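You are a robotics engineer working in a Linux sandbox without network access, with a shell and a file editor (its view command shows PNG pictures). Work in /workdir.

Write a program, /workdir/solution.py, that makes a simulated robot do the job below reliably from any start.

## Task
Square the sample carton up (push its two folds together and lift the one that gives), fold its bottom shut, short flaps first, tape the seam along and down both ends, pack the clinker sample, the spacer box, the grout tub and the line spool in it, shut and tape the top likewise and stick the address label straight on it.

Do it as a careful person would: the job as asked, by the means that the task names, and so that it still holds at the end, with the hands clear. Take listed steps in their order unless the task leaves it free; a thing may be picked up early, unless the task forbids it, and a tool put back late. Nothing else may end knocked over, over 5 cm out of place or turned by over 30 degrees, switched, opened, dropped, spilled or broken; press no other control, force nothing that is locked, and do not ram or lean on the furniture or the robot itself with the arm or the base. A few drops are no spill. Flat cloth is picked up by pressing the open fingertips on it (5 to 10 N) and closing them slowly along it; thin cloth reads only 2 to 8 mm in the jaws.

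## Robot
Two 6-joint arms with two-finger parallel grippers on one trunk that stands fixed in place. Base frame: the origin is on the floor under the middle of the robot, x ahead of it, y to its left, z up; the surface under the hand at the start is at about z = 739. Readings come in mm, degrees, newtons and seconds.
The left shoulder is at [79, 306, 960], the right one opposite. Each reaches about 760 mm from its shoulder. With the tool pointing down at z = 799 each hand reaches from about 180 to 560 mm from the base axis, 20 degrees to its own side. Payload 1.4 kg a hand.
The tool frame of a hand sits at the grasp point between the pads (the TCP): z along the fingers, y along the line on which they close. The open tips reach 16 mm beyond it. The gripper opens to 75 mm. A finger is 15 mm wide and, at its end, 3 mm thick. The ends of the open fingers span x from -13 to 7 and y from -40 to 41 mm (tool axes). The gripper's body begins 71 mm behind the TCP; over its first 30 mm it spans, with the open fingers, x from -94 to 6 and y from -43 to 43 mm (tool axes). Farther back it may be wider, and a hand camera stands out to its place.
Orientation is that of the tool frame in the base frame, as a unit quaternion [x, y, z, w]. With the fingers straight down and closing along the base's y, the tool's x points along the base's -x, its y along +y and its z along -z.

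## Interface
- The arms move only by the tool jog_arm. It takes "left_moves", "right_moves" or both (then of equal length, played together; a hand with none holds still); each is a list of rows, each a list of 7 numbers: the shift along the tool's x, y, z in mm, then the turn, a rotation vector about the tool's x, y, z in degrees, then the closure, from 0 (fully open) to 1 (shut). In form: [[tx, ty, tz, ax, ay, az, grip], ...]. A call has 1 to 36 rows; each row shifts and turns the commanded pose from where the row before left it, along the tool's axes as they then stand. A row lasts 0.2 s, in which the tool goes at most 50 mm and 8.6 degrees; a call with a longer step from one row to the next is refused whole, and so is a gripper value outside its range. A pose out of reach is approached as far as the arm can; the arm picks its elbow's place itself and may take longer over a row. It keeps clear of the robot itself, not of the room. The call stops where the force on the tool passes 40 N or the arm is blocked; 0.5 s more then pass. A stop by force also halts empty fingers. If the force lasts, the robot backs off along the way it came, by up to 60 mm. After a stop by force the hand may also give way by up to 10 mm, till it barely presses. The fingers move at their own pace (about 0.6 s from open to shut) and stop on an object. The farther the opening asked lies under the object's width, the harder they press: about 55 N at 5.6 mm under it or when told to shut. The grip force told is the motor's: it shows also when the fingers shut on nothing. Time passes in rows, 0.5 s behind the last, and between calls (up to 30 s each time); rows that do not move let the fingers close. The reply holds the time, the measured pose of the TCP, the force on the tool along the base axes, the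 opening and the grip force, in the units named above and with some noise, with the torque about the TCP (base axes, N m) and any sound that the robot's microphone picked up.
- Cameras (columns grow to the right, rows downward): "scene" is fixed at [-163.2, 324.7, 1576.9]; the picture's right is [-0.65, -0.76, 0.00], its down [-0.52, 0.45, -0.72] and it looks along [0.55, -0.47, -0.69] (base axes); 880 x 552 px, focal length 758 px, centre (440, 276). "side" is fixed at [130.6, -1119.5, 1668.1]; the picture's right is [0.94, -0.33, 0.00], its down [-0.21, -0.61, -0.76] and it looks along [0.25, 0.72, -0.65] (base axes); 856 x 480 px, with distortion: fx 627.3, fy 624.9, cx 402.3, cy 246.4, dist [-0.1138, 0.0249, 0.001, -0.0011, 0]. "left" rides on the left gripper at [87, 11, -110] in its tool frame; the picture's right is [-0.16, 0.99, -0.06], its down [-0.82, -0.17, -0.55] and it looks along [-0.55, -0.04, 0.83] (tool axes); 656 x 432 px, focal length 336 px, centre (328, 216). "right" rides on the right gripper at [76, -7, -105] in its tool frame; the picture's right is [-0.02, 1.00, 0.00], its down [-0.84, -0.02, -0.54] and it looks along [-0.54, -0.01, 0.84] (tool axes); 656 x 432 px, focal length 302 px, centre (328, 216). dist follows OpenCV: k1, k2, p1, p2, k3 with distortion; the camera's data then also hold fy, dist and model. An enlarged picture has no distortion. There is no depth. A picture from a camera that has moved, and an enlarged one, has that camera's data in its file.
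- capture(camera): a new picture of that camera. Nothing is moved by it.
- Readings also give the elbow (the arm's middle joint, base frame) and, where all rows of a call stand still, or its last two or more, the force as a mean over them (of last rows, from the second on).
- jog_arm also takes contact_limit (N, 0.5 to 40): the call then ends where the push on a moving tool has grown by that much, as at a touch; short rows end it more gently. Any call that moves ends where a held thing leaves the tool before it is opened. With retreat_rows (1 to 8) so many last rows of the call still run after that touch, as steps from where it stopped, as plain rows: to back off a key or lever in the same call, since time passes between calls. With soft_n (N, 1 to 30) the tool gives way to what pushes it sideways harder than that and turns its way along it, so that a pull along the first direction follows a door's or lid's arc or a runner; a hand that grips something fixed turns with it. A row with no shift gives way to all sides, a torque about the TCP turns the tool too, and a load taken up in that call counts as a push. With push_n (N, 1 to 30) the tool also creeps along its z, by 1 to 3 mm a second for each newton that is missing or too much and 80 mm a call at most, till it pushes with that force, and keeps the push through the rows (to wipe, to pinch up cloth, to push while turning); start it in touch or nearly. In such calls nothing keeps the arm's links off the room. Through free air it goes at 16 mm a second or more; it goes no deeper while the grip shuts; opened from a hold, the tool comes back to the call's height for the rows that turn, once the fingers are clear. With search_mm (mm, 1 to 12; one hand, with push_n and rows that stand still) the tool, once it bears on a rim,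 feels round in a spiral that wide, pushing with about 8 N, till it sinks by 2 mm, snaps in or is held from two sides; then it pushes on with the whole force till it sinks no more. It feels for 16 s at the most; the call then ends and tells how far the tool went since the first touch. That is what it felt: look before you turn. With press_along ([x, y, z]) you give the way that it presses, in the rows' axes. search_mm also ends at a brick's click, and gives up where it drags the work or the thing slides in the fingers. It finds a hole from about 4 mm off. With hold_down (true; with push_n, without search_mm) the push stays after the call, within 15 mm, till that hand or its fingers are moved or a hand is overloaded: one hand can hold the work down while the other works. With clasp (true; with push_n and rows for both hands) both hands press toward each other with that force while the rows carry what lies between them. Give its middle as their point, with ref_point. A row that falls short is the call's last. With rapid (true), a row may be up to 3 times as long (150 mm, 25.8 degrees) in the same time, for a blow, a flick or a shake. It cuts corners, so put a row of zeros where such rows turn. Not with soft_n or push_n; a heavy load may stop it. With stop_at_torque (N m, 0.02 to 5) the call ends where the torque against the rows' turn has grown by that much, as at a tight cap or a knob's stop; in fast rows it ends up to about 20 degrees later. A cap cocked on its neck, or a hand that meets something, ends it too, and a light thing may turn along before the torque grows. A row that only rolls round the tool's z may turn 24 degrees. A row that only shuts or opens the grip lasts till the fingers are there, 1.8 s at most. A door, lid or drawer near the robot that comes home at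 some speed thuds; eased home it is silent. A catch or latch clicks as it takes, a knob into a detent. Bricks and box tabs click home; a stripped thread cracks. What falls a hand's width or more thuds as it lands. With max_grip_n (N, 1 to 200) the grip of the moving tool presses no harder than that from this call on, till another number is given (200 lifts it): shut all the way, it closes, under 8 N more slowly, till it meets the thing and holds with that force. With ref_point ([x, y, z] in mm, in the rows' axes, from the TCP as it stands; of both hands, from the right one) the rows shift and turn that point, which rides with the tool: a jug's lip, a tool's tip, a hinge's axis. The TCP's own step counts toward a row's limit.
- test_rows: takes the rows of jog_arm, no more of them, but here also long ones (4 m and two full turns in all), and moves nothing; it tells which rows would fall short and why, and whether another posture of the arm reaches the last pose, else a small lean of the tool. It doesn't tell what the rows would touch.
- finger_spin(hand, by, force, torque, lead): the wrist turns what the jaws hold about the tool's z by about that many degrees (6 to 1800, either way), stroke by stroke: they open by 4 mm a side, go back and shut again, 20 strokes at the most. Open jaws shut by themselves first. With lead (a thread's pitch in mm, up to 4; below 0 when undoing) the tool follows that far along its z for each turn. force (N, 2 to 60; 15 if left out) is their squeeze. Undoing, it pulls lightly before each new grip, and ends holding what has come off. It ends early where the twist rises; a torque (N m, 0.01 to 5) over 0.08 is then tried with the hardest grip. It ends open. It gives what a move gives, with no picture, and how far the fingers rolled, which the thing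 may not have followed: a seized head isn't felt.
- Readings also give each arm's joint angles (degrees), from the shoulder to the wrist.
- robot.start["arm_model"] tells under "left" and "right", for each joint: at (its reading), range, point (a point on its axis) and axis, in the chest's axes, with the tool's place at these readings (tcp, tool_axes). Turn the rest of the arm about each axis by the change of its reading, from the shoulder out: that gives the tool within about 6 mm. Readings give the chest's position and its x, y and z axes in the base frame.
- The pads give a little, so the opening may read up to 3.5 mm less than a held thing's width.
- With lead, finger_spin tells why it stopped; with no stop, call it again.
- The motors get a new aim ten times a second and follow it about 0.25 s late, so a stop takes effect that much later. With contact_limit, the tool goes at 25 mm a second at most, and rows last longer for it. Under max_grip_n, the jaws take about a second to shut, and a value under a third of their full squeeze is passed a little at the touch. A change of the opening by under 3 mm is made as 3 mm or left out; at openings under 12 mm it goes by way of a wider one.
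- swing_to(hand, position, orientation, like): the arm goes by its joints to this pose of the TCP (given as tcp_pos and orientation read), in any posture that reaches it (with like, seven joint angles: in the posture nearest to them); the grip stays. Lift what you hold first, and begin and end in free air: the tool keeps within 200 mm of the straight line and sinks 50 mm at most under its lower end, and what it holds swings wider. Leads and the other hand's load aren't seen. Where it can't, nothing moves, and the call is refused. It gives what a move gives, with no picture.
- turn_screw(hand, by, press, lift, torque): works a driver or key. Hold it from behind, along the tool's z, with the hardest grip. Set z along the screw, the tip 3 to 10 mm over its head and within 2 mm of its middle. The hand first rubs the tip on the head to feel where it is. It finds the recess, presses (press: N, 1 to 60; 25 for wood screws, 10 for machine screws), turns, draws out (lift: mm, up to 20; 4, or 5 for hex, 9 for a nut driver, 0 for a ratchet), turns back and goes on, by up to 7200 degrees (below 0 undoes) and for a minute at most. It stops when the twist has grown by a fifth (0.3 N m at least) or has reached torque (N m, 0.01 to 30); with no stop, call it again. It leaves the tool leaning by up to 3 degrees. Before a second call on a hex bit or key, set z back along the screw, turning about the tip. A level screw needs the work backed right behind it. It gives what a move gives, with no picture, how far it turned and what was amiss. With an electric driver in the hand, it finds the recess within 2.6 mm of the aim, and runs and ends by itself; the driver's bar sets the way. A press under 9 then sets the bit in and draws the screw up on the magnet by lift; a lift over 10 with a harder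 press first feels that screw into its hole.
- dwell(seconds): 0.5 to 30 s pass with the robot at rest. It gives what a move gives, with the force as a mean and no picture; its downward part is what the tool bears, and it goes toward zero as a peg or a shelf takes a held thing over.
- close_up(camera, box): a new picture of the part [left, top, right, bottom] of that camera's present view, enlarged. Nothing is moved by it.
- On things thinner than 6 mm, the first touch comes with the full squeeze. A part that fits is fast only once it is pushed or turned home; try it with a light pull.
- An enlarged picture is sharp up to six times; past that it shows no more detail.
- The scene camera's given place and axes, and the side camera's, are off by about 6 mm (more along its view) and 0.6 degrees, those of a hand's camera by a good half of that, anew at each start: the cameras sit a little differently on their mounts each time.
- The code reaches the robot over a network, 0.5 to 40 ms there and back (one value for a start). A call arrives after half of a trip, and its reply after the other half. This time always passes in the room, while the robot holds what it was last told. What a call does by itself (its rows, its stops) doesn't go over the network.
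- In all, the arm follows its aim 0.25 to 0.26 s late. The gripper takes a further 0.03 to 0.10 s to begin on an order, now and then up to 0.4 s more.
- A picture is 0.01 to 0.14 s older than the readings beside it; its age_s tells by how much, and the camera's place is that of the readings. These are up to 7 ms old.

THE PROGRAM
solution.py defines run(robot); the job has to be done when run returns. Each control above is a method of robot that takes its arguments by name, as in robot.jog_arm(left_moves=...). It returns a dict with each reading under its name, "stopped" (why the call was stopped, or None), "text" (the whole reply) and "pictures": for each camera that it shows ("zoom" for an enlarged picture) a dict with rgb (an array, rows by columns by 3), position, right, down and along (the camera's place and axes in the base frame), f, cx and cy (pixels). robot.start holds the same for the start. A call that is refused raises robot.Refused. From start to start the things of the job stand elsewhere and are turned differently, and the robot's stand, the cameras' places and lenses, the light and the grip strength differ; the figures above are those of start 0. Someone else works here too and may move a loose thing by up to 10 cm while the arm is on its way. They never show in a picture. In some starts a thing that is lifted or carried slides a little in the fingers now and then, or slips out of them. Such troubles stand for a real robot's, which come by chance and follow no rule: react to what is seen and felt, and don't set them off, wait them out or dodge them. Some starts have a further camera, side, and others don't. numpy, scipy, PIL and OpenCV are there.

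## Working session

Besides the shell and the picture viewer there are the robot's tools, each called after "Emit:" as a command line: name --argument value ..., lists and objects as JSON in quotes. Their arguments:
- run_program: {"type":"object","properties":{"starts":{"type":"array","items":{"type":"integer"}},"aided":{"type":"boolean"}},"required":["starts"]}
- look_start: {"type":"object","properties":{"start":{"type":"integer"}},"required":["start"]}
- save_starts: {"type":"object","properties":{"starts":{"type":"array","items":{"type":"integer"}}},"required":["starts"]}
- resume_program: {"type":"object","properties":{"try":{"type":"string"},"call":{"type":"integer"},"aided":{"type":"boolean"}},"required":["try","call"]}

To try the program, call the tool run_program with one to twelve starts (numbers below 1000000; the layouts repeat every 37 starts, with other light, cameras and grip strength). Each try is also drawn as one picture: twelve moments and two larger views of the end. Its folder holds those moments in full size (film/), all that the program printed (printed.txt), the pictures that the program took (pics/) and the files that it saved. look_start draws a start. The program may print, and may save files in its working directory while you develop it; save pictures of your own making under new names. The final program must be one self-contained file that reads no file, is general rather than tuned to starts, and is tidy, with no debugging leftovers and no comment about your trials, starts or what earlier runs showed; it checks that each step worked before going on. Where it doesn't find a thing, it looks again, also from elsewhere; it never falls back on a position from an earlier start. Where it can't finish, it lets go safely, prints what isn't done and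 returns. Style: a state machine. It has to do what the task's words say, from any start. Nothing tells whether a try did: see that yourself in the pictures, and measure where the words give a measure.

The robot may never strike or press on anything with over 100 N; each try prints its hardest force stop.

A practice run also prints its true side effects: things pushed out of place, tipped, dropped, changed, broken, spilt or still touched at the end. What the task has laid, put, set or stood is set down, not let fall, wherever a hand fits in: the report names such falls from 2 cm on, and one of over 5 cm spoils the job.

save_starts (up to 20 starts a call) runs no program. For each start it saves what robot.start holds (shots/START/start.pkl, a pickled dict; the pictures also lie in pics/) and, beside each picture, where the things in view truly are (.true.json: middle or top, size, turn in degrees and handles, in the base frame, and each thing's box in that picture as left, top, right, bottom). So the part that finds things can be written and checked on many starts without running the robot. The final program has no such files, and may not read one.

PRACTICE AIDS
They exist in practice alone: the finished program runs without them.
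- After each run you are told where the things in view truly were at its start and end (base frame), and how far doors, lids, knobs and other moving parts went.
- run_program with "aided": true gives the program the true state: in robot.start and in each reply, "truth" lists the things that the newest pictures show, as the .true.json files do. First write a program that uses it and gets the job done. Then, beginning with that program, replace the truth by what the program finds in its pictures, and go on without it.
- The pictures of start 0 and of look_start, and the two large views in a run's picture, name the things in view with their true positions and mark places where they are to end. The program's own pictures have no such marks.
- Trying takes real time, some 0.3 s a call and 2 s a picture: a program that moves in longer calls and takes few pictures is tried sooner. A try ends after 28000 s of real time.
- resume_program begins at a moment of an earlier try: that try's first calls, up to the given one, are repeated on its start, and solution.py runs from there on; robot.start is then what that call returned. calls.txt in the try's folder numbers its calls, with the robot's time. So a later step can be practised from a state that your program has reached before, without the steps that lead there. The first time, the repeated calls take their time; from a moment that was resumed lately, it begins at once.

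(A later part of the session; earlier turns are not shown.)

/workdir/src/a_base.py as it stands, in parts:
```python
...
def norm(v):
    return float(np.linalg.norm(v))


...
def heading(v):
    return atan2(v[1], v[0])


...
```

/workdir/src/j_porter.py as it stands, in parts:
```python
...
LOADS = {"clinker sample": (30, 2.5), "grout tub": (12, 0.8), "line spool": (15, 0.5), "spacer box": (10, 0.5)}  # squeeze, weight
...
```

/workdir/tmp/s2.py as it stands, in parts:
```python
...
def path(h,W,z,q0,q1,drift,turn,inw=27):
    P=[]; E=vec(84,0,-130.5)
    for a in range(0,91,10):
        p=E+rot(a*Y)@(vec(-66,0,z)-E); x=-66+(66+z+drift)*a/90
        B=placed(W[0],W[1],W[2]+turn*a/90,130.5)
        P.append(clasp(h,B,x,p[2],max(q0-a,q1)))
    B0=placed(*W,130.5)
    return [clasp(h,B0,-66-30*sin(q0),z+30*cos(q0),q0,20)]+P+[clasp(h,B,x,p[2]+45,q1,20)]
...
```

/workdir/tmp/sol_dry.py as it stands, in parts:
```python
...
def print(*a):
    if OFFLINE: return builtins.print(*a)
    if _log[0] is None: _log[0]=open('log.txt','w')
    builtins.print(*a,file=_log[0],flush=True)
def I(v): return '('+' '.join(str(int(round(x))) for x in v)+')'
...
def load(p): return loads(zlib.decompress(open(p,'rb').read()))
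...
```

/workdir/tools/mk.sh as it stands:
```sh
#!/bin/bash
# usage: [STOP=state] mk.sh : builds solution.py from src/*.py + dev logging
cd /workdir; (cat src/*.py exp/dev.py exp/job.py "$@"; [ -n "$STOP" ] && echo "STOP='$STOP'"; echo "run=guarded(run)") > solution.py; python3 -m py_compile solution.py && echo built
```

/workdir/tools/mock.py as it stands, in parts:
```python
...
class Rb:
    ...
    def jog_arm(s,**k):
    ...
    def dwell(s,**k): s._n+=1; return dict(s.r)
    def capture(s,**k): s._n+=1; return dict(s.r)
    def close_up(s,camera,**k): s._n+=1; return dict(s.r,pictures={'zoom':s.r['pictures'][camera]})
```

```bash
cd /workdir && cat exp/job.py; grep -n "def resume\|def load\|def save\|def keep" -A12 exp/dev.py | head -70
```

```text
# ---- dev logging
STOP=None; STRICT=False; GAUGE=[np.eye(4)]; LAST={}; NPIC=[0]
def oracle(T):
    P={k[14:]:v for k,v in T.items() if k.startswith('sample carton ')}
    th=[P[k]['now'] if k!='back wall' else 180-P[k]['now'] for k in P if k.endswith('wall')]
    th=th[0] if th else LAST.get('th',90); LAST['th']=th
    d=vec(sin(th),-cos(th),0); n=vec(cos(th),sin(th),0)
    W={'left':(110*Y+2*n,-n),'right':(-110*Y-2*n,n),'front':(-80*d-2*X,X),'back':(80*d+2*X,-X)}
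    m,w=[],[]
    if 'sample carton' in T: m+=[W['front'][0]]; w+=[T['sample carton']['centre']]
    for k,v in P.items():
        k=k.split()
        if k[0]=='inside': continue
        c,inw=W[k[0]]
        if k[1]=='wall': m+=[c,c+60*Z]; w+=[v['centre'],np.array(v['centre'])+60*np.array(v['axis'])]
        else:
            e=Z if k[1]=='bottom' else -Z; pv=c+e*(46.5 if k[0] in SIDES else 50.5); f=v['now']
            m+=[pv,pv+40*(e*cos(f)+inw*sin(f)),pv+60*np.cross(e,inw)]; w+=[v['pivot'],v['centre'],np.array(v['pivot'])+60*np.array(v['axis'])]
    if len(m)<3: return None,th,{}
    m,w=np.array(m),np.array(w,float); A=Rotation.align_vectors(w-w.mean(0),m-m.mean(0))[0].as_matrix()
    return GAUGE[0]@pose(w.mean(0)-A@m.mean(0),A),th,{k[:-5]:v['now'] for k,v in P.items() if k.endswith('flap')}
def true_place(n):
    t=TRUTH.get({'tape gun':'red tape gun','spare roll':'spare tape roll','label feeder':'address label'}.get(n,n))
    if t is None: return np.zeros(3)
    p=vec(*t['centre']); yaw=t['yaw']
    if n=='tape gun': p=np.array(t['handles'][0])+rot(yaw*Z)@vec(128,24,0)
    if n in('sample carton','label feeder'): yaw+=90
    return vec(*apply(GAUGE[0],p)[:2],yaw+heading(GAUGE[0][:3,0]))
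def fresh(job):
    for k in [k for k in TRUTH if k.startswith('sample carton')]: del TRUTH[k]
def true_carton(job):
    B,th,F=oracle(TRUTH)
    if B is None: return None,'unseen'
    c=job.scene.carton; names=[w+' bottom' for w in ('left','right','front','back')]
    if c.sealed: B=B@pose(axes=rot(180*Y)); names=[w+' top' for w in ('left','right','back','front')]
    D=inverse(c.frame)@B
    return B,f"d{I(D[:3,3])}{I(turn_of(D))} W{th:.0f} F "+' '.join('%.0f'%F[n] if n in F else '?' for n in names)
def probe(job,tag,pic=False):
    if OFFLINE or not TRUTH: return
    rig=job.rig; fresh(job); v=rig.close_ups(job.scene.carton.frame[:3,3],230) if pic else rig.see('scene'); B,s=true_carton(job)
    if pic: shot(tag,[cv2.resize(w.rgb,(400,400*w.rgb.shape[0]//w.rgb.shape[1])) for w in v][:1])
    c=job.scene.carton.frame if B is None else B
    H=[f"{h.side[0].upper()}{I(apply(inverse(c)@h.tool,TIP))}f{I(h.force@c[:3,:3])}w{h.width:.1f}" for h in rig.hands if norm(h.tool[:3,3]-c[:3,3])<290]
    if job.porter.under_way and job.porter.under_way.name==GUN:
        G=inverse(c)@rig.right.tool@inverse(shifted(LAST.get('grip',WORKING_GRIP),-29*Z)); H=H[:1]+['roller'+I(apply(G,ROLLER)),'lean %.0f'%atan2(-G[1,0],-G[2,0]),'f'+I(rig.right.force@c[:3,:3])]
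    if s==LAST.get('s'): s=''
    else: LAST['s']=s
    print(' ',rig.robot._n,tag,s,*H,rig.heard[LAST.get('h',0):]); LAST['h']=len(rig.heard)
def shot(tag,ims):
    NPIC[0]+=1; sheet(ims,'p%02d_%s.png'%(NPIC[0],tag),len(ims))
def wrap_method(cls,name):
    def deco(f):
        old=getattr(cls,name); new=functools.wraps(old)(lambda *a,**k:f(old,*a,**k)); setattr(cls,name,new)
    return deco
@wrap_method(Scene,'track')
def _(old,self,*a,**k):
    fresh(JOB); ok=old(self,*a,**k); c=self.carton
    print(' ',self.rig.robot._n,'track',I(c.place),'W%.0f'%c.corner,I(c.flaps),'q%.2f'%self.quality,'| true',true_carton(JOB)[1] if TRUTH else '')
    shot('track',[overlay(v,c.blocks(),260) for v in self.views]); save('p%02d'%NPIC[0],dict(views=self.views,carton=c,truth=dict(TRUTH),gauge=GAUGE[0],things=self.rig.things))
    return ok
@wrap_method(Scene,'find')
def _(old,self,name,views,*a):
    first=name not in self.places; was=self.places.get(name); ok=old(self,name,views,*a)
    if (not first or not ok) and not(len(a)>1 and (not ok or norm(self.places[name][:2]-was[:2])<9)):
        e=self.places[name][:3]-true_place(name) if TRUTH and ok else np.zeros(3); e[2]=wrap(e[2],180)*(len(KINDS[name].yaws)>1)
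        print(' ',self.rig.robot._n,'find',name,I(self.places.get(name,[])[:3]),'q%.2f'%self.quality,'err',I(e))
        if not ok or norm(e)>5: NPIC[0]+=1; save('f%02d'%NPIC[0],dict(views=views,name=name,places=self.places,edge=self.edge,things=self.rig.things,truth=dict(TRUTH),gauge=GAUGE[0]))
    return ok
@wrap_method(Porter,'put')
def _(old,self,t,*a):
    old(self,t,*a)
    if t.site.floor and TRUTH and not OFFLINE:
        TRUTH.pop(t.name,0); self.rig.see(t.hand.side); u=TRUTH.get(t.name); c=self.scene.carton
        print('  put',t.name,'m%d'%t.margin,u and I(apply(inverse(c.frame)@GAUGE[0],u['centre']))+' yaw %d'%wrap(u['yaw']-c.place[2]+90,180))
class Halt(Exception): pass
def staged(name):
    @wrap_method(Job,name)
    def _(old,self):
        if name==STOP or (name+'2'==STOP and self.scene.carton.sealed): raise Halt
        print(self.rig.robot._n,name.upper())
        try: out=old(self)
        except Trouble as t:
            import traceback; print('  at','>'.join(f.name for f in traceback.extract_tb(t.__traceback__) if f.name not in('run','_','<lambda>','move','<genexpr>')))
            if OFFLINE or STRICT: print(t); raise Halt(t)
            if self.scene.carton: probe(self,'trouble',True)
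            raise
        if name=='survey' and TRUTH and not OFFLINE:
            N=[n for n in (*LOADS,CARTON,FEEDER,'spare roll') if n in self.scene.places and (n!='spare roll' or 'spare tape roll' in TRUTH)]
            a=np.array([[*true_place(n)[:2],0] for n in N]); b=np.array([[*self.scene.places[n][:2],0] for n in N]); a0,b0=a-a.mean(0),b-b.mean(0)
            A=rot(atan2(np.cross(a0,b0)[:,2].sum(),(a0*b0).sum())*Z); GAUGE[0]=pose(b.mean(0)-A@a.mean(0)-TRUTH['spacer box']['foot_top_z'][0]*Z,A)
            print('  gauge',I(b.mean(0)-a.mean(0)),'%.1f'%heading(A[:,0]),'resid %.1f'%np.abs(a0@A.T-b0).max(),'W',self.work_place,list(self.rig.fixed))
        return out
for _n in 'check_tape true_up spread recover realign hold_shut survey clear draw square stand ready_gun fold_short fold_long tape lay_gun tip_over pack peel_label stick_label tidy'.split():
    if hasattr(Job,_n): staged(_n)
def run(robot):
    global JOB
    JOB=Job(robot)
    try: JOB.run()
    except Halt as h:
        if OFFLINE and h.args: raise h.args[0]

_tr=[None]
@wrap_method(Rig,'jog')
def _(old,self,rows,options):
    try: return old(self,rows,options)
    finally:
        if not OFFLINE:
            if _tr[0] is None: _tr[0]=open('trace.txt','w')
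            f=sys._getframe(); N=[]
            while f: N+=[f.f_code.co_name]*(f.f_code.co_name not in('_','<lambda>','run','move','<module>')); f=f.f_back
            s=''; T={t['name']:t for t in self.last}; c=JOB.scene.carton; B=np.eye(4)
            if c is not None:
                B=c.frame
                if any(k.startswith('sample carton') for k in T):
                    fresh(JOB); TRUTH.update(T); s=true_carton(JOB)[1]
            H=[f"{h.side[0].upper()}{I(apply(inverse(B)@h.tool,TIP))}e{I((h.tool-p[-1][1].tool)[:3,3]@B[:3,:3])}f{I(h.force@B[:3,:3])}w{h.width:.1f}" for h,p in rows.items()]
            builtins.print(self.robot._n-1,'<'.join(N[:2]),*H,s,self.heard[LAST.get('t',0):],'|',*[I(h.joints)+I(h.model.solve(p[-1][0])[0]) for h,p in rows.items()],file=_tr[0],flush=True); LAST['t']=len(self.heard)
def seen_slip(porter,name,slip,q,views,blocks,hand,grip):
    t=TRUTH.get({'tape gun':'red tape gun'}.get(name,name)); s=''; LAST['grip']=grip@pose(slip[:3],rot(slip[3:]))
    if t: s=I(apply(grip@inverse(hand.tool)@GAUGE[0],t['centre']))+''.join(I(apply(grip@inverse(hand.tool)@GAUGE[0],h)) for h in t.get('handles',[]))
    print('  slip',name,I(slip),'q%.2f'%q,'true centre',s); shot('slip',[overlay(v,blocks,260) for v in views])
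@wrap_method(Scene,'tape_shows')
def _(old,self):
    if OFFLINE: return True,True
    if sys._getframe(2).f_code.co_name=='read_flaps': return old(self)
    f=lambda c:'-' if c is None else str(min(9,int(c*40)))
    print('  tape',*(''.join(f(self.contrast((0,y,z),45*X,np.sign(y)*Y)) for z in range(45,-20,-5)) for y in (END+3,-END-3)),old(self)); return old(self)

def seen_label(scene,expected,miss,q,blocks):
    t=TRUTH.get('address label'); s=t and I(apply(inverse(expected)@GAUGE[0],t['centre']))+' yaw %d tilt %s'%(wrap(t['yaw']+heading(GAUGE[0][:3,0])-scene.carton.place[2],180),t.get('tilt'))
    print('  label',I(miss),'q%.2f'%q,'true',s); shot('label',[overlay(v,blocks,260) for v in scene.views])
def seen_push(job,excess):
    if OFFLINE or not TRUTH or not STOP: return
    fresh(job); job.rig.see('scene'); builtins.print('  push f%.0f W%.1f x%.0f'%(norm(job.right.force[:2]),oracle(TRUTH)[1],excess),file=_tr[0],flush=True)
20:def loads(b): return _U(io.BytesIO(b)).load()
21:def save(n,o):
22-    if not OFFLINE: open(n+'.pkl','wb').write(zlib.compress(dumps(o),1))
23:def load(p): return loads(zlib.decompress(open(p,'rb').read()))
24-TRUTH={}
25-_call=Rig.call
26-def call(self,c,**k):
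27-    r=_call(self,c,**k)
28-    for t in r.get('truth',[]): TRUTH[t['name']]=t
29-    self.last=r.get('truth',[]); self.heard=getattr(self,'heard','')+str(r.get('heard','')).replace('rip','r').replace(', ','')
30-    for key,v in r.items():
31-        if 'leant' in key or 'out of reach' in key: print('   >> #',self.robot._n+CALL0-1,key,v)
32-    return r
33-Rig.call=call
34-def guarded(f):
35-    def run(robot):
```

```bash
cd /workdir && sed -n '1349,1356p' runs/102_start271/calls.txt | cut -c1-150; cat > solution.py <<'E'
import numpy as np, cv2
def run(robot):
    def show(t,r):
        T={x['name']:x for x in robot.capture(camera='scene').get('truth',[])}
        c=T.get('sample carton',{})
        print(t,np.round(r['left_tcp_pos']),np.round(r['left_wrist_force']),r['left_gripper_width'],r['stopped'],c.get('centre'),c.get('tilt'),[ (k[14:],round(v['now'])) for k,v in T.items() if 'top flap' in k])
    r=robot.dwell(seconds=0.5); show('start',r)
    P=robot.capture(camera='scene')['pictures']['scene']; d=np.array(r['left_tcp_pos'])-P['position']
    u=P['cx']+P['f']*d@P['right']/(d@P['along']); v=P['cy']+P['f']*d@P['down']/(d@P['along'])
    a=robot.close_up(camera='scene',box=[int(u-60),int(v-45),int(u+60),int(v+45)])['pictures']['zoom']['rgb']
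    b=robot.capture(camera='left')['pictures']['left']['rgb']
    cv2.imwrite('m.png',np.hstack([cv2.resize(np.array(i),(600,420)) for i in (a,b)])[...,::-1])
    for w in (8,20,40,75):
        r=robot.jog_arm(left_moves=[[0,0,0,0,0,0,1-w/75]]*3); show(w,r)
E
```

```text
1349 1569.2 s jog_arm
1350 1569.2 s test_rows
1351 1572.8 s jog_arm
1352 1572.8 s test_rows
1353 1573.5 s jog_arm
1354 1573.5 s test_rows
1355 1574.6 s jog_arm
1356 1574.6 s test_rows
```

Emit:
resume_program --try "102_start271" --call 1351 --aided true

```text
start 271: the program ran to its end; ended at 1579 s after 13 calls; force stops 0; side effects: sample carton front top is still touched; parcel gun is still touched; picture: runs/103_start271/film.png
truly, at the start (base frame, mm): sample carton middle [385.0, -173.0, 747.0], turned -101.0 degrees; clinker sample middle [256.0, 38.0, 759.0], turned 93.0 degrees; sample carton inside top [341.0, -164.0, 829.0], turned -101.0 degrees; spacer box middle [399.0, 6.0, 763.0], turned -115.0 degrees; grout tub middle [269.0, 143.0, 765.0], turned 172.0 degrees; line spool middle [298.0, 273.0, 762.0], turned -78.0 degrees; address label middle [512.0, 56.0, 821.0], turned -87.0 degrees; sample carton left bottom flap middle [305.0, -126.0, 754.0], turned to 0.0 degrees (shut 90.0, open 0.0); sample carton front bottom flap middle [296.0, -155.0, 747.0], turned to 0.0 degrees (shut 90.0, open 0.0); sample carton left wall middle [391.0, -143.0, 754.0], turned to 2.0 degrees (shut 90.0, open 0.0); sample carton back bottom flap middle [265.0, -312.0, 757.0], turned to 0.0 degrees (shut 90.0, open 0.0); sample carton left top flap middle [477.0, -160.0, 754.0], turned to 0.0 degrees (shut 90.0, open 0.0); sample carton front top flap middle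 [475.0, -190.0, 747.0], turned to 0.0 degrees (shut 90.0, open 0.0); sample carton back wall middle [354.0, -330.0, 757.0], turned to 178.0 degrees (shut 90.0, open 0.0); sample carton right bottom flap middle [263.0, -342.0, 750.0], turned to -0.0 degrees (shut 90.0, open 0.0); crayon pack middle [457.0, 258.0, 757.0], turned 28.0 degrees
truly, at the end (base frame, mm): sample carton middle [547.0, -173.0, 798.0], turned -58.0 degrees; clinker sample middle [442.0, -205.0, 766.0], turned 120.0 degrees; sample carton inside top [478.0, -216.0, 754.0], turned -58.0 degrees; spacer box middle [509.0, -192.0, 770.0], turned 122.0 degrees; grout tub middle [499.0, -281.0, 772.0], turned 9.0 degrees; line spool middle [472.0, -128.0, 770.0], turned 83.0 degrees; address label middle [512.0, 56.0, 821.0], turned -87.0 degrees; sample carton left top flap middle [437.0, -154.0, 845.0], turned to 90.0 degrees (shut 90.0, open 0.0); red tape gun middle [534.0, -314.0, 1062.0], turned 44.0 degrees; sample carton front top flap middle [513.0, -195.0, 849.0], turned to 90.2 degrees (shut 90.0, open 0.0); sample carton left wall middle [417.0, -119.0, 798.0], turned to 92.2 degrees (shut 90.0, open 0.0); sample carton back top flap middle [439.0, -233.0, 849.0], turned to 90.2 degrees (shut 90.0, open 0.0); sample carton left bottom flap middle [437.0, -154.0, 751.0], turned to 89.7 degrees (shut 90.0, open 0.0); sample carton front bottom flap middle [513.0, -195.0, 747.0], turned to 90.0 degrees (shut 90.0, open 0.0); sample carton right top flap middle [515.0, -273.0, 845.0], turned to 90.0 degrees (shut 90.0, open 0.0); sample carton back wall middle [405.0, -254.0, 798.0], turned to 87.8 degrees (shut 90.0, open 0.0)
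truly, parts that move: sample carton left bottom flap turns from 90 (shut) to 0 (open) degrees: 0 at the start, -1 to 127.5 on the way, 89.7 at the end; sample carton front bottom flap turns from 90 (shut) to 0 (open) degrees: 0 at the start, -20.9 to 90.3 on the way, 90 at the end; sample carton left wall turns from 90 (shut) to 0 (open) degrees: 2 at the start, 2 to 135 on the way, 92.2 at the end; sample carton back bottom flap turns from 90 (shut) to 0 (open) degrees: 0 at the start, -20.4 to 90.3 on the way, 90 at the end; sample carton left top flap turns from 90 (shut) to 0 (open) degrees: 0 at the start, 0 to 122.4 on the way, 90 at the end; sample carton front top flap turns from 90 (shut) to 0 (open) degrees: 0 at the start, -20.8 to 90.3 on the way, 90.2 at the end; sample carton back wall turns from 90 (shut) to 0 (open) degrees: 178 at the start, 45 to 178 on the way, 87.8 at the end; sample carton right bottom flap turns from 90 (shut) to 0 (open) degrees: -0 at the start, -0 to 125.1 on the way, 89.7 at the end
start [ 479. -100.  874.] [ 0. -1. -4.] 0.0 None [539.0, -177.0, 807.0] 93 [('left top flap', 90), ('front top flap', 90), ('back top flap', 90), ('right top flap', 90)]
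8 [ 480. -100.  875.] [ 1.  0. -4.] 8.3 None [540.0, -176.0, 803.0] 91 [('left top flap', 90), ('front top flap', 90), ('back top flap', 90), ('right top flap', 90)]
20 [ 481. -100.  876.] [ 0. -1. -3.] 20.5 None [542.0, -175.0, 799.0] 90 [('left top flap', 90), ('front top flap', 90), ('back top flap', 90), ('right top flap', 90)]
40 [ 481. -102.  883.] [ 1. -1. -3.] 39.6 None [544.0, -174.0, 798.0] 90 [('left top flap', 90), ('front top flap', 90), ('back top flap', 90), ('right top flap', 90)]
75 [ 480. -104.  898.] [-0.  1.  0.] 74.9 None [547.0, -173.0, 798.0] 90 [('left top flap', 90), ('front top flap', 90), ('back top flap', 90), ('right top flap', 90)]
```

View /workdir/runs/103_start271/m.png

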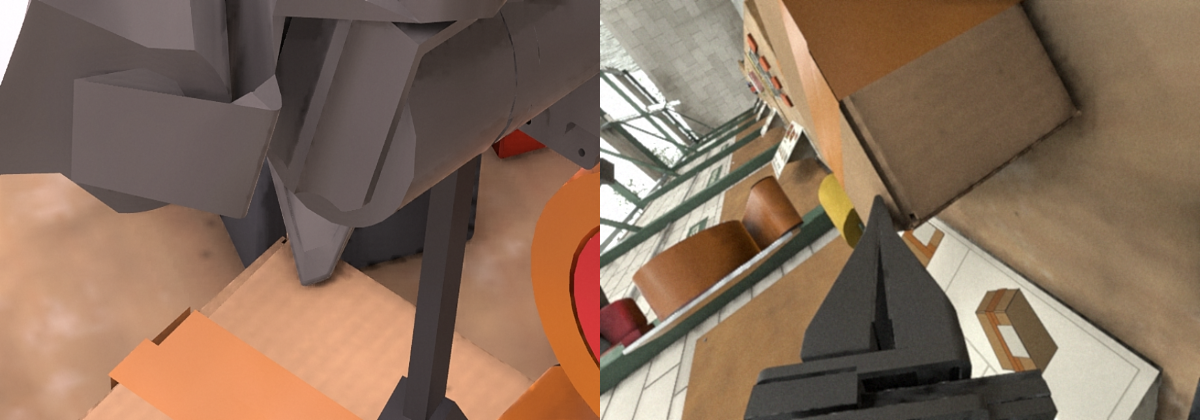

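```bash
cd /workdir && cat > solution.py <<'E'
import numpy as np, cv2
from scipy.spatial.transform import Rotation as R
def run(robot):
    def show(t,r):
        T={x['name']:x for x in robot.capture(camera='scene').get('truth',[])}
        c=T.get('sample carton',{})
        print(t,np.round(r['left_tcp_pos']),np.round(r['left_wrist_force']),'R',np.round(r['right_tcp_pos']),np.round(r['right_wrist_force']),r['stopped'],c.get('centre'),c.get('tilt'),[round(v['now']) for k,v in T.items() if 'top flap' in k])
    r=robot.dwell(seconds=0.5); show('start',r)
    def go(side,d,n):
        A=R.from_quat(r[side+'_orientation']).as_matrix()
        return robot.jog_arm(**{side+'_moves':[[*(np.array(d)@A/n),0,0,0,1]]*n+[[0,0,0,0,0,0,1]]})
    r=go('left',(0,0,-30),4); show('down',r)
    r=go('right',(-60,60,-60),8); show('over',r)
    for i in range(20):
        r=go('right',(0,0,-10),2)
        if r['right_wrist_force'][2]>5: break
    show('press',r)
    for i in range(7):
        r=go('left',(0,0,10),2); show('up',r)
E
```

```text
(no output)
```

Emit:
resume_program --try "102_start271" --call 1351 --aided true

```text
start 271: the program ran to its end; ended at 1593 s after 28 calls; force stops 0; side effects: sample carton front top is still touched; parcel gun is still touched; picture: runs/104_start271/film.png
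truly, at the start (base frame, mm): sample carton middle [385.0, -173.0, 747.0], turned -101.0 degrees; clinker sample middle [256.0, 38.0, 759.0], turned 93.0 degrees; sample carton inside top [341.0, -164.0, 829.0], turned -101.0 degrees; spacer box middle [399.0, 6.0, 763.0], turned -115.0 degrees; grout tub middle [269.0, 143.0, 765.0], turned 172.0 degrees; line spool middle [298.0, 273.0, 762.0], turned -78.0 degrees; address label middle [512.0, 56.0, 821.0], turned -87.0 degrees; sample carton left bottom flap middle [305.0, -126.0, 754.0], turned to 0.0 degrees (shut 90.0, open 0.0); sample carton front bottom flap middle [296.0, -155.0, 747.0], turned to 0.0 degrees (shut 90.0, open 0.0); sample carton left wall middle [391.0, -143.0, 754.0], turned to 2.0 degrees (shut 90.0, open 0.0); sample carton back bottom flap middle [265.0, -312.0, 757.0], turned to 0.0 degrees (shut 90.0, open 0.0); sample carton left top flap middle [477.0, -160.0, 754.0], turned to 0.0 degrees (shut 90.0, open 0.0); sample carton front top flap middle [475.0, -190.0, 747.0], turned to 0.0 degrees (shut 90.0, open 0.0); sample carton back wall middle [354.0, -330.0, 757.0], turned to 178.0 degrees (shut 90.0, open 0.0); sample carton right bottom flap middle [263.0, -342.0, 750.0], turned to -0.0 degrees (shut 90.0, open 0.0); crayon pack middle [457.0, 258.0, 757.0], turned 28.0 degrees
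truly, at the end (base frame, mm): sample carton middle [535.0, -168.0, 807.0], turned -54.0 degrees; address label middle [512.0, 56.0, 821.0], turned -87.0 degrees; sample carton left top flap middle [426.0, -161.0, 859.0], turned to 90.0 degrees (shut 90.0, open 0.0); red tape gun middle [507.0, -258.0, 1016.0], turned -4.0 degrees; sample carton left wall middle [401.0, -124.0, 816.0], turned to 92.2 degrees (shut 90.0, open 0.0); sample carton front top flap middle [504.0, -195.0, 857.0], turned to 90.2 degrees (shut 90.0, open 0.0); sample carton left bottom flap middle [422.0, -154.0, 766.0], turned to 89.7 degrees (shut 90.0, open 0.0); sample carton back top flap middle [434.0, -239.0, 857.0], turned to 90.2 degrees (shut 90.0, open 0.0); sample carton right top flap middle [512.0, -273.0, 848.0], turned to 90.0 degrees (shut 90.0, open 0.0); sample carton back wall middle [399.0, -259.0, 807.0], turned to 87.8 degrees (shut 90.0, open 0.0); label feeder middle [538.0, 57.0, 783.0], turned -87.0 degrees; sample carton right wall middle [533.0, -304.0, 798.0], turned to 92.2 degrees (shut 90.0, open 0.0); leaflet middle [780.0, -237.0, 878.0], turned -87.0 degrees; crayon pack middle [457.0, 258.0, 757.0], turned 28.0 degrees; pouch pack middle [710.0, 178.0, 768.0], turned -86.0 degrees
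truly, parts that move: sample carton left bottom flap turns from 90 (shut) to 0 (open) degrees: 0 at the start, 0 to 89.7 on the way, 89.7 at the end; sample carton front bottom flap turns from 90 (shut) to 0 (open) degrees: 0 at the start, 0 to 0 on the way, 0 at the end; sample carton left wall turns from 90 (shut) to 0 (open) degrees: 2 at the start, 2 to 92.2 on the way, 92.2 at the end; sample carton back bottom flap turns from 90 (shut) to 0 (open) degrees: 0 at the start, 0 to 0 on the way, 0 at the end; sample carton left top flap turns from 90 (shut) to 0 (open) degrees: 0 at the start, 0 to 90 on the way, 90 at the end; sample carton front top flap turns from 90 (shut) to 0 (open) degrees: 0 at the start, 0 to 90.3 on the way, 90.2 at the end; sample carton back wall turns from 90 (shut) to 0 (open) degrees: 178 at the start, 87.8 to 178 on the way, 87.8 at the end; sample carton right bottom flap turns from 90 (shut) to 0 (open) degrees: -0 at the start, -0 to -0 on the way, -0 at the end
start [ 479. -100.  874.] [ 0. -1. -4.] R [ 526. -300. 1116.] [ 0.  1. -5.] None [539.0, -177.0, 807.0] 93 [90, 90, 90, 90]
down [ 484. -103.  864.] [-1.  2. -2.] R [ 526. -300. 1116.] [-1.  0. -5.] None [542.0, -182.0, 798.0] 90 [90, 90, 90, 90]
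over [ 484. -103.  864.] [-0. -1. -2.] R [ 473. -243. 1058.] [ 0. -0. -1.] None [542.0, -182.0, 798.0] 90 [90, 90, 90, 90]
press [ 484. -103.  864.] [-1. -1. -3.] R [ 483. -244. 1055.] [-1.  0.  6.] None [542.0, -182.0, 798.0] 90 [90, 90, 90, 90]
up [ 485. -102.  864.] [ 0. -2. -3.] R [ 483. -243. 1055.] [-0.  0.  5.] None [542.0, -182.0, 798.0] 90 [90, 90, 90, 90]
up [ 485. -102.  865.] [ 3. -4. -5.] R [ 483. -243. 1055.] [-0.  0.  5.] None [542.0, -182.0, 798.0] 90 [90, 90, 90, 90]
up [ 484. -102.  866.] [ 3. -4. -6.] R [ 483. -243. 1055.] [-1.  1.  4.] None [541.0, -181.0, 798.0] 90 [90, 90, 90, 90]
up [ 482. -100.  866.] [ 1. -2. -6.] R [ 483. -243. 1055.] [ 0. -1.  5.] None [540.0, -179.0, 798.0] 90 [90, 90, 90, 90]
up [479. -98. 868.] [  3.  -4. -10.] R [ 483. -243. 1055.] [-1.  0.  4.] None [537.0, -175.0, 798.0] 90 [90, 90, 90, 90]
up [478. -97. 873.] [ 0. -2. -9.] R [ 484. -243. 1058.] [-1.  0.  6.] None [536.0, -172.0, 801.0] 90 [90, 90, 90, 90]
up [478. -96. 883.] [ 0. -4. -9.] R [ 484. -243. 1060.] [-1.  0.  5.] None [535.0, -168.0, 807.0] 90 [90, 90, 90, 90]
```

```bash
cd /workdir && python3 - <<'E'
s=open('solution.py').read()
s=s.replace("[2]>5: break","[2]>17: break").replace("(-60,60,-60)","(-75,85,-50)")
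s=s.replace("""    for i in range(7):
        r=go('left',(0,0,10),2); show('up',r)""","""    for i in range(7):
        r=go('left',(-2,9,4),2); show('back',r)
    for i in range(6):
        r=go('left',(0,0,12),2); show('up',r)""")
open('solution.py','w').write(s)
E
```

```text
(no output)
```

Emit:
resume_program --try "102_start271" --call 1351 --aided true

```text
start 271: the program ran to its end; ended at 1613 s after 52 calls; force stops 0; side effects: sample carton front top is still touched; parcel gun is still touched; parcel gun does not stay where it was left; picture: runs/105_start271/film.png
truly, at the start (base frame, mm): sample carton middle [385.0, -173.0, 747.0], turned -101.0 degrees; clinker sample middle [256.0, 38.0, 759.0], turned 93.0 degrees; sample carton inside top [341.0, -164.0, 829.0], turned -101.0 degrees; spacer box middle [399.0, 6.0, 763.0], turned -115.0 degrees; grout tub middle [269.0, 143.0, 765.0], turned 172.0 degrees; line spool middle [298.0, 273.0, 762.0], turned -78.0 degrees; address label middle [512.0, 56.0, 821.0], turned -87.0 degrees; sample carton left bottom flap middle [305.0, -126.0, 754.0], turned to 0.0 degrees (shut 90.0, open 0.0); sample carton front bottom flap middle [296.0, -155.0, 747.0], turned to 0.0 degrees (shut 90.0, open 0.0); sample carton left wall middle [391.0, -143.0, 754.0], turned to 2.0 degrees (shut 90.0, open 0.0); sample carton back bottom flap middle [265.0, -312.0, 757.0], turned to 0.0 degrees (shut 90.0, open 0.0); sample carton left top flap middle [477.0, -160.0, 754.0], turned to 0.0 degrees (shut 90.0, open 0.0); sample carton front top flap middle [475.0, -190.0, 747.0], turned to 0.0 degrees (shut 90.0, open 0.0); sample carton back wall middle [354.0, -330.0, 757.0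], turned to 178.0 degrees (shut 90.0, open 0.0); sample carton right bottom flap middle [263.0, -342.0, 750.0], turned to -0.0 degrees (shut 90.0, open 0.0); crayon pack middle [457.0, 258.0, 757.0], turned 28.0 degrees
truly, at the end (base frame, mm): sample carton middle [510.0, -130.0, 812.0], turned -72.0 degrees; sample carton inside top [430.0, -149.0, 768.0], turned -72.0 degrees; address label middle [512.0, 56.0, 821.0], turned -87.0 degrees; sample carton left top flap middle [410.0, -92.0, 868.0], turned to 89.9 degrees (shut 90.0, open 0.0); red tape gun middle [483.0, -178.0, 944.0], turned 27.0 degrees; sample carton left wall middle [397.0, -47.0, 828.0], turned to 92.2 degrees (shut 90.0, open 0.0); sample carton front top flap middle [473.0, -149.0, 862.0], turned to 90.2 degrees (shut 90.0, open 0.0); sample carton back top flap middle [393.0, -168.0, 863.0], turned to 90.1 degrees (shut 90.0, open 0.0); sample carton left bottom flap middle [406.0, -80.0, 775.0], turned to 89.7 degrees (shut 90.0, open 0.0); sample carton right top flap middle [457.0, -225.0, 849.0], turned to 89.9 degrees (shut 90.0, open 0.0); label feeder middle [538.0, 57.0, 783.0], turned -87.0 degrees; sample carton back wall middle [352.0, -175.0, 813.0], turned to 87.8 degrees (shut 90.0, open 0.0); sample carton right wall middle [465.0, -257.0, 797.0], turned to 92.2 degrees (shut 90.0, open 0.0); crayon pack middle [457.0, 258.0, 757.0], turned 28.0 degrees; pouch pack middle [710.0, 178.0, 768.0], turned -86.0 degrees; leaflet middle [780.0, -237.0, 878.0], turned -87.0 degrees
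truly, parts that move: sample carton left bottom flap turns from 90 (shut) to 0 (open) degrees: 0 at the start, 0 to 89.7 on the way, 89.7 at the end; sample carton front bottom flap turns from 90 (shut) to 0 (open) degrees: 0 at the start, 0 to 0 on the way, 0 at the end; sample carton left wall turns from 90 (shut) to 0 (open) degrees: 2 at the start, 2 to 92.2 on the way, 92.2 at the end; sample carton back bottom flap turns from 90 (shut) to 0 (open) degrees: 0 at the start, 0 to 0 on the way, 0 at the end; sample carton left top flap turns from 90 (shut) to 0 (open) degrees: 0 at the start, 0 to 90 on the way, 89.9 at the end; sample carton front top flap turns from 90 (shut) to 0 (open) degrees: 0 at the start, 0 to 90.3 on the way, 90.2 at the end; sample carton back wall turns from 90 (shut) to 0 (open) degrees: 178 at the start, 87.8 to 178 on the way, 87.8 at the end; sample carton right bottom flap turns from 90 (shut) to 0 (open) degrees: -0 at the start, -0 to -0 on the way, -0 at the end
start [ 479. -100.  874.] [ 0. -1. -4.] R [ 526. -300. 1116.] [ 0.  1. -5.] None [539.0, -177.0, 807.0] 93 [90, 90, 90, 90]
down [ 484. -102.  864.] [-0.  1. -2.] R [ 526. -300. 1116.] [-1.  0. -5.] None [542.0, -181.0, 798.0] 90 [90, 90, 90, 90]
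over [ 484. -102.  864.] [-0. -0. -2.] R [ 456. -218. 1058.] [ 0. -1. -2.] None [542.0, -181.0, 798.0] 90 [90, 90, 90, 90]
press [ 484. -104.  864.] [-0.  0. -2.] R [ 449. -220.  963.] [-6.  0. 18.] None [526.0, -196.0, 798.0] 89 [90, 90, 90, 90]
back [ 484. -103.  864.] [ 4. -6. -4.] R [ 450. -219.  963.] [-3.  0. 18.] None [526.0, -196.0, 798.0] 89 [90, 90, 90, 90]
back [483. -98. 864.] [ 5. -8. -4.] R [ 450. -217.  963.] [-3.  1. 17.] None [526.0, -191.0, 798.0] 90 [90, 90, 90, 90]
back [482. -91. 864.] [ 4. -8. -4.] R [ 449. -212.  964.] [-2.  2. 16.] None [525.0, -184.0, 798.0] 90 [90, 90, 90, 90]
back [480. -84. 865.] [ 4. -9. -6.] R [ 448. -208.  965.] [-2.  3. 17.] None [523.0, -178.0, 798.0] 90 [90, 90, 90, 90]
back [478. -76. 865.] [ 4. -9. -7.] R [ 446. -203.  965.] [-1.  3. 16.] None [520.0, -169.0, 798.0] 90 [90, 90, 90, 90]
back [474. -67. 865.] [  4. -10.  -7.] R [ 443. -198.  965.] [-1.  4. 17.] None [517.0, -160.0, 798.0] 90 [90, 90, 90, 90]
back [473. -59. 865.] [  4. -12.  -9.] R [ 442. -194.  965.] [-1.  4. 16.] None [514.0, -153.0, 798.0] 90 [90, 90, 90, 90]
up [471. -55. 866.] [  5. -10. -10.] R [ 441. -192.  965.] [-1.  5. 17.] None [513.0, -149.0, 798.0] 90 [90, 90, 90, 90]
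up [471. -52. 867.] [  4. -10. -12.] R [ 440. -190.  965.] [-1.  6. 16.] None [511.0, -146.0, 798.0] 90 [90, 90, 90, 90]
up [469. -48. 868.] [  3.  -9. -14.] R [ 439. -188.  966.] [-1.  6. 17.] None [509.0, -141.0, 798.0] 90 [90, 90, 90, 90]
up [471. -46. 878.] [  3. -10. -15.] R [ 439. -188.  967.] [-1.  6. 17.] None [509.0, -137.0, 803.0] 90 [90, 90, 90, 90]
up [473. -44. 886.] [  7. -10. -16.] R [ 439. -187.  969.] [-2.  7. 19.] None [510.0, -134.0, 807.0] 90 [90, 90, 90, 90]
up [474. -42. 894.] [  5. -10. -15.] R [ 439. -186.  972.] [-2.  6. 20.] None [510.0, -130.0, 812.0] 90 [90, 90, 90, 90]
```

```bash
cd /workdir && python3 - <<'E'
s=open('solution.py').read()
s=s[:s.index("    r=go('left',(0,0,-30)")]
s+='''    r=go('right',(0,-120,0),6)
    for i in range(9):
        A=R.from_quat(r['left_orientation']).as_matrix(); ax=np.cross(A[:,2],(0,0,-1)); ax/=np.linalg.norm(ax)
        r=robot.jog_arm(left_moves=[[0,0,0,*(3*ax@A),1]]*2+[[0,0,0,0,0,0,1]],ref_point=[0,0,16]); show('pitch %.0f'%np.degrees(np.arccos(-R.from_quat(r['left_orientation']).as_matrix()[2,2])),r)
    r=go('left',(0,0,30),4); show('up',r)
'''
open('solution.py','w').write(s)
E
```

```text
(no output)
```

Emit:
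resume_program --try "102_start271" --call 1351 --aided true

```text
start 271: the program ran to its end; ended at 1587 s after 23 calls; force stops 0; side effects: parcel gun is still touched; picture: runs/106_start271/film.png
truly, at the start (base frame, mm): sample carton middle [385.0, -173.0, 747.0], turned -101.0 degrees; clinker sample middle [256.0, 38.0, 759.0], turned 93.0 degrees; sample carton inside top [341.0, -164.0, 829.0], turned -101.0 degrees; spacer box middle [399.0, 6.0, 763.0], turned -115.0 degrees; grout tub middle [269.0, 143.0, 765.0], turned 172.0 degrees; line spool middle [298.0, 273.0, 762.0], turned -78.0 degrees; address label middle [512.0, 56.0, 821.0], turned -87.0 degrees; sample carton left bottom flap middle [305.0, -126.0, 754.0], turned to 0.0 degrees (shut 90.0, open 0.0); sample carton front bottom flap middle [296.0, -155.0, 747.0], turned to 0.0 degrees (shut 90.0, open 0.0); sample carton left wall middle [391.0, -143.0, 754.0], turned to 2.0 degrees (shut 90.0, open 0.0); sample carton back bottom flap middle [265.0, -312.0, 757.0], turned to 0.0 degrees (shut 90.0, open 0.0); sample carton left top flap middle [477.0, -160.0, 754.0], turned to 0.0 degrees (shut 90.0, open 0.0); sample carton front top flap middle [475.0, -190.0, 747.0], turned to 0.0 degrees (shut 90.0, open 0.0); sample carton back wall middle [354.0, -330.0, 757.0], turned to 178.0 degrees (shut 90.0, open 0.0); sample carton right bottom flap middle [263.0, -342.0, 750.0], turned to -0.0 degrees (shut 90.0, open 0.0); crayon pack middle [457.0, 258.0, 757.0], turned 28.0 degrees
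truly, at the end (base frame, mm): sample carton middle [548.0, -168.0, 798.0], turned -58.0 degrees; address label middle [512.0, 56.0, 821.0], turned -87.0 degrees; red tape gun middle [540.0, -435.0, 1073.0], turned 45.0 degrees; sample carton left top flap middle [438.0, -148.0, 845.0], turned to 89.9 degrees (shut 90.0, open 0.0); sample carton front top flap middle [513.0, -189.0, 849.0], turned to 90.2 degrees (shut 90.0, open 0.0); sample carton left wall middle [418.0, -113.0, 798.0], turned to 92.2 degrees (shut 90.0, open 0.0); sample carton back top flap middle [440.0, -227.0, 849.0], turned to 90.2 degrees (shut 90.0, open 0.0); sample carton left bottom flap middle [438.0, -148.0, 751.0], turned to 89.7 degrees (shut 90.0, open 0.0); sample carton right top flap middle [515.0, -268.0, 845.0], turned to 89.9 degrees (shut 90.0, open 0.0); sample carton back wall middle [405.0, -248.0, 798.0], turned to 87.8 degrees (shut 90.0, open 0.0); label feeder middle [538.0, 57.0, 783.0], turned -87.0 degrees; sample carton right wall middle [535.0, -303.0, 798.0], turned to 92.2 degrees (shut 90.0, open 0.0); leaflet middle [780.0, -237.0, 878.0], turned -87.0 degrees; pouch pack middle [710.0, 178.0, 768.0], turned -86.0 degrees; crayon pack middle [457.0, 258.0, 757.0], turned 28.0 degrees
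truly, parts that move: sample carton left bottom flap turns from 90 (shut) to 0 (open) degrees: 0 at the start, 0 to 89.7 on the way, 89.7 at the end; sample carton front bottom flap turns from 90 (shut) to 0 (open) degrees: 0 at the start, 0 to 0 on the way, 0 at the end; sample carton left wall turns from 90 (shut) to 0 (open) degrees: 2 at the start, 2 to 92.2 on the way, 92.2 at the end; sample carton back bottom flap turns from 90 (shut) to 0 (open) degrees: 0 at the start, 0 to 0 on the way, 0 at the end; sample carton left top flap turns from 90 (shut) to 0 (open) degrees: 0 at the start, 0 to 90 on the way, 89.9 at the end; sample carton front top flap turns from 90 (shut) to 0 (open) degrees: 0 at the start, 0 to 90.3 on the way, 90.2 at the end; sample carton back wall turns from 90 (shut) to 0 (open) degrees: 178 at the start, 87.8 to 178 on the way, 87.8 at the end; sample carton right bottom flap turns from 90 (shut) to 0 (open) degrees: -0 at the start, -0 to -0 on the way, -0 at the end
start [ 479. -100.  874.] [ 0. -1. -4.] R [ 526. -300. 1116.] [ 0.  1. -5.] None [539.0, -177.0, 807.0] 93 [90, 90, 90, 90]
pitch 60 [482. -99. 879.] [ 1. -1. -4.] R [ 529. -421. 1127.] [-1.  1. -4.] None [542.0, -174.0, 810.0] 94 [90, 90, 90, 90]
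pitch 55 [ 482. -100.  889.] [-2.  1. -4.] R [ 529. -421. 1127.] [-2.  1. -4.] None [543.0, -173.0, 818.0] 95 [90, 90, 90, 90]
pitch 49 [ 483. -101.  890.] [-1.  2. -4.] R [ 529. -421. 1127.] [-0. -0. -5.] None [544.0, -172.0, 819.0] 96 [90, 90, 90, 90]
pitch 43 [ 483. -104.  895.] [-2.  2. -2.] R [ 529. -421. 1127.] [-1.  1. -4.] None [546.0, -173.0, 822.0] 97 [90, 90, 90, 90]
pitch 43 [ 483. -103.  895.] [-0. -0. -3.] R [ 529. -421. 1127.] [-1. -0. -5.] None [546.0, -173.0, 822.0] 97 [90, 90, 90, 90]
pitch 43 [ 483. -102.  896.] [-2.  1. -0.] R [ 529. -421. 1127.] [ 0.  1. -5.] None [548.0, -168.0, 798.0] 90 [90, 90, 90, 90]
pitch 43 [ 482. -105.  905.] [ 3. -2. -1.] R [ 529. -421. 1127.] [-2.  1. -4.] None [548.0, -168.0, 798.0] 90 [90, 90, 90, 90]
pitch 43 [ 481. -105.  910.] [-0.  0. -1.] R [ 529. -421. 1127.] [-1. -0. -3.] None [548.0, -168.0, 798.0] 90 [90, 90, 90, 90]
pitch 42 [ 479. -104.  906.] [ 0. -0. -0.] R [ 529. -421. 1127.] [-0.  0. -5.] None [548.0, -168.0, 798.0] 90 [90, 90, 90, 90]
up [ 478. -103.  910.] [-1. -0.  0.] R [ 529. -421. 1127.] [-1.  0. -5.] None [548.0, -168.0, 798.0] 90 [90, 90, 90, 90]
```

```bash
cd /workdir; tools/mk.sh >/dev/null; sed -n 1,30p tools/dry.py | cut -c1-220; python3 - <<'E'
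import sys,glob; sys.path[:0]=['/workdir']
from solution import *
for p in sorted(glob.glob('runs/102_start268/p*.pkl'))[::3]:
    d=load(p); print(p,{n:(I(B[0].frame[:2,3]),round(heading(B[0].frame[:3,0]))) for n,B in d['things'].items() if n in LOADS or n=='bench'})
E
ls runs/102_start268/pics | head -70 | tr '\n' ' '
```

```text
# kinematic dry run of the job on layouts: dry.py [-v] [layouts]
import sys,os; os.environ['OMP_NUM_THREADS']='1'; sys.path[:0]=['/workdir/tools','/workdir']
from mock import *
import pickle, time, traceback
from multiprocessing import Pool
LAY=pickle.load(open('/workdir/tmp/lay.pkl','rb')); LAY=LAY if isinstance(LAY,dict) else dict(enumerate(LAY)); V='-v' in sys.argv; OUT=[]
S.print=lambda *a:OUT.append(' '.join(map(str,a))) if V else None
def survey(self):
    for h in self.rig.hands: h.chain.base=S.about(h.chain.foot-739*S.Z,-1*S.Y)@S.pose(-739*S.Z); h.start_from_here()
    self.edge=S.placed(*LAY[K]['edge']); self.note_bench(); return []
def find(self,name,views,*a):
    if name not in self.places:
        p=LAY[K][name]
        if name=='crayon pack' and p[1]<LAY[K]['label feeder'][1]+120: return False
        if len(p)==5: p=p*[1,1,0,1,1]
        if name==S.GUN: p=[*p,0]
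        self.note(name,p)
    return True
S.Scene.miss=lambda *a:S.vec(0,0); S.Scene.survey=survey; S.Scene.find=find; S.Scene.track=lambda self,*a,**k:True; S.Porter.true_grip=lambda s,t:t.grip
S.Rig.see=lambda *a:None; S.Rig.close_ups=lambda *a:[]
_grip=S.Hand.grip; _take=S.Porter.take; HELD={}
def take(self,t):
    name,hand=t[:2]
    HELD[hand.side]=S.handling(name,self.scene.places[name]).width; OUT.append(hand.side[0].upper()+':'+name.split()[-1][:3]+'/%d'%round(np.degrees(np.arcsin(abs(t.take[2,1]))))*int(name==S.GUN)); return _take(self,t)
S.Porter.take=take
_t=S.Hand.take
def t(self,r):
    _t(self,r)
    if getattr(self,'jaws',9)<1: self.width=HELD.get(self.side,3); HELD[self.side+'x']=1
    elif HELD.pop(self.side+'x',0): HELD.pop(self.side,0)
runs/102_start268/p01.pkl {'bench': ('(641 -153)', 6), 'grout tub': ('(382 226)', 0), 'line spool': ('(280 315)', 0), 'clinker sample': ('(287 57)', 72), 'spacer box': ('(304 41)', 60)}
runs/102_start268/p04.pkl {'bench': ('(641 -153)', 6), 'grout tub': ('(382 226)', 0), 'line spool': ('(280 315)', 0), 'clinker sample': ('(287 57)', 72), 'spacer box': ('(304 41)', 60)}
runs/102_start268/p07.pkl {'bench': ('(641 -153)', 6), 'grout tub': ('(382 226)', 0), 'line spool': ('(280 315)', 0), 'clinker sample': ('(219 169)', 89), 'spacer box': ('(298 43)', 51)}
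000_left.json 000_left.png 000_right.json 000_right.png 000_scene.json 000_scene.png 000_side.json 000_side.png 013_left.json 013_left.png 020_left.json 020_left.png 027_left.json 027_left.png 034_left.json 034_left.png 041_left.json 041_left.png 048_left.json 048_left.png 055_left.json 055_left.png 064_left.json 064_left.png 071_left.json 071_left.png 078_left.json 078_left.png 087_right.json 087_right.png 096_right.json 096_right.png 103_right.json 103_right.png 110_right.json 110_right.png 117_right.json 117_right.png 124_right.json 124_right.png 131_right.json 131_right.png 138_right.json 138_right.png 144_right.json 144_right.png 151_right.json 151_right.png 152_zoom.json 152_zoom.png 153_zoom.json 153_zoom.png 154_zoom.json 154_zoom.png 155_zoom.json 155_zoom.png 156_zoom.json 156_zoom.png 157_zoom.json 157_zoom.png 158_left.json 158_left.png 160_right.json 160_right.png 161_zoom.json 161_zoom.png 162_zoom.json 162_zoom.png 173_right.json 173_right.png 
```

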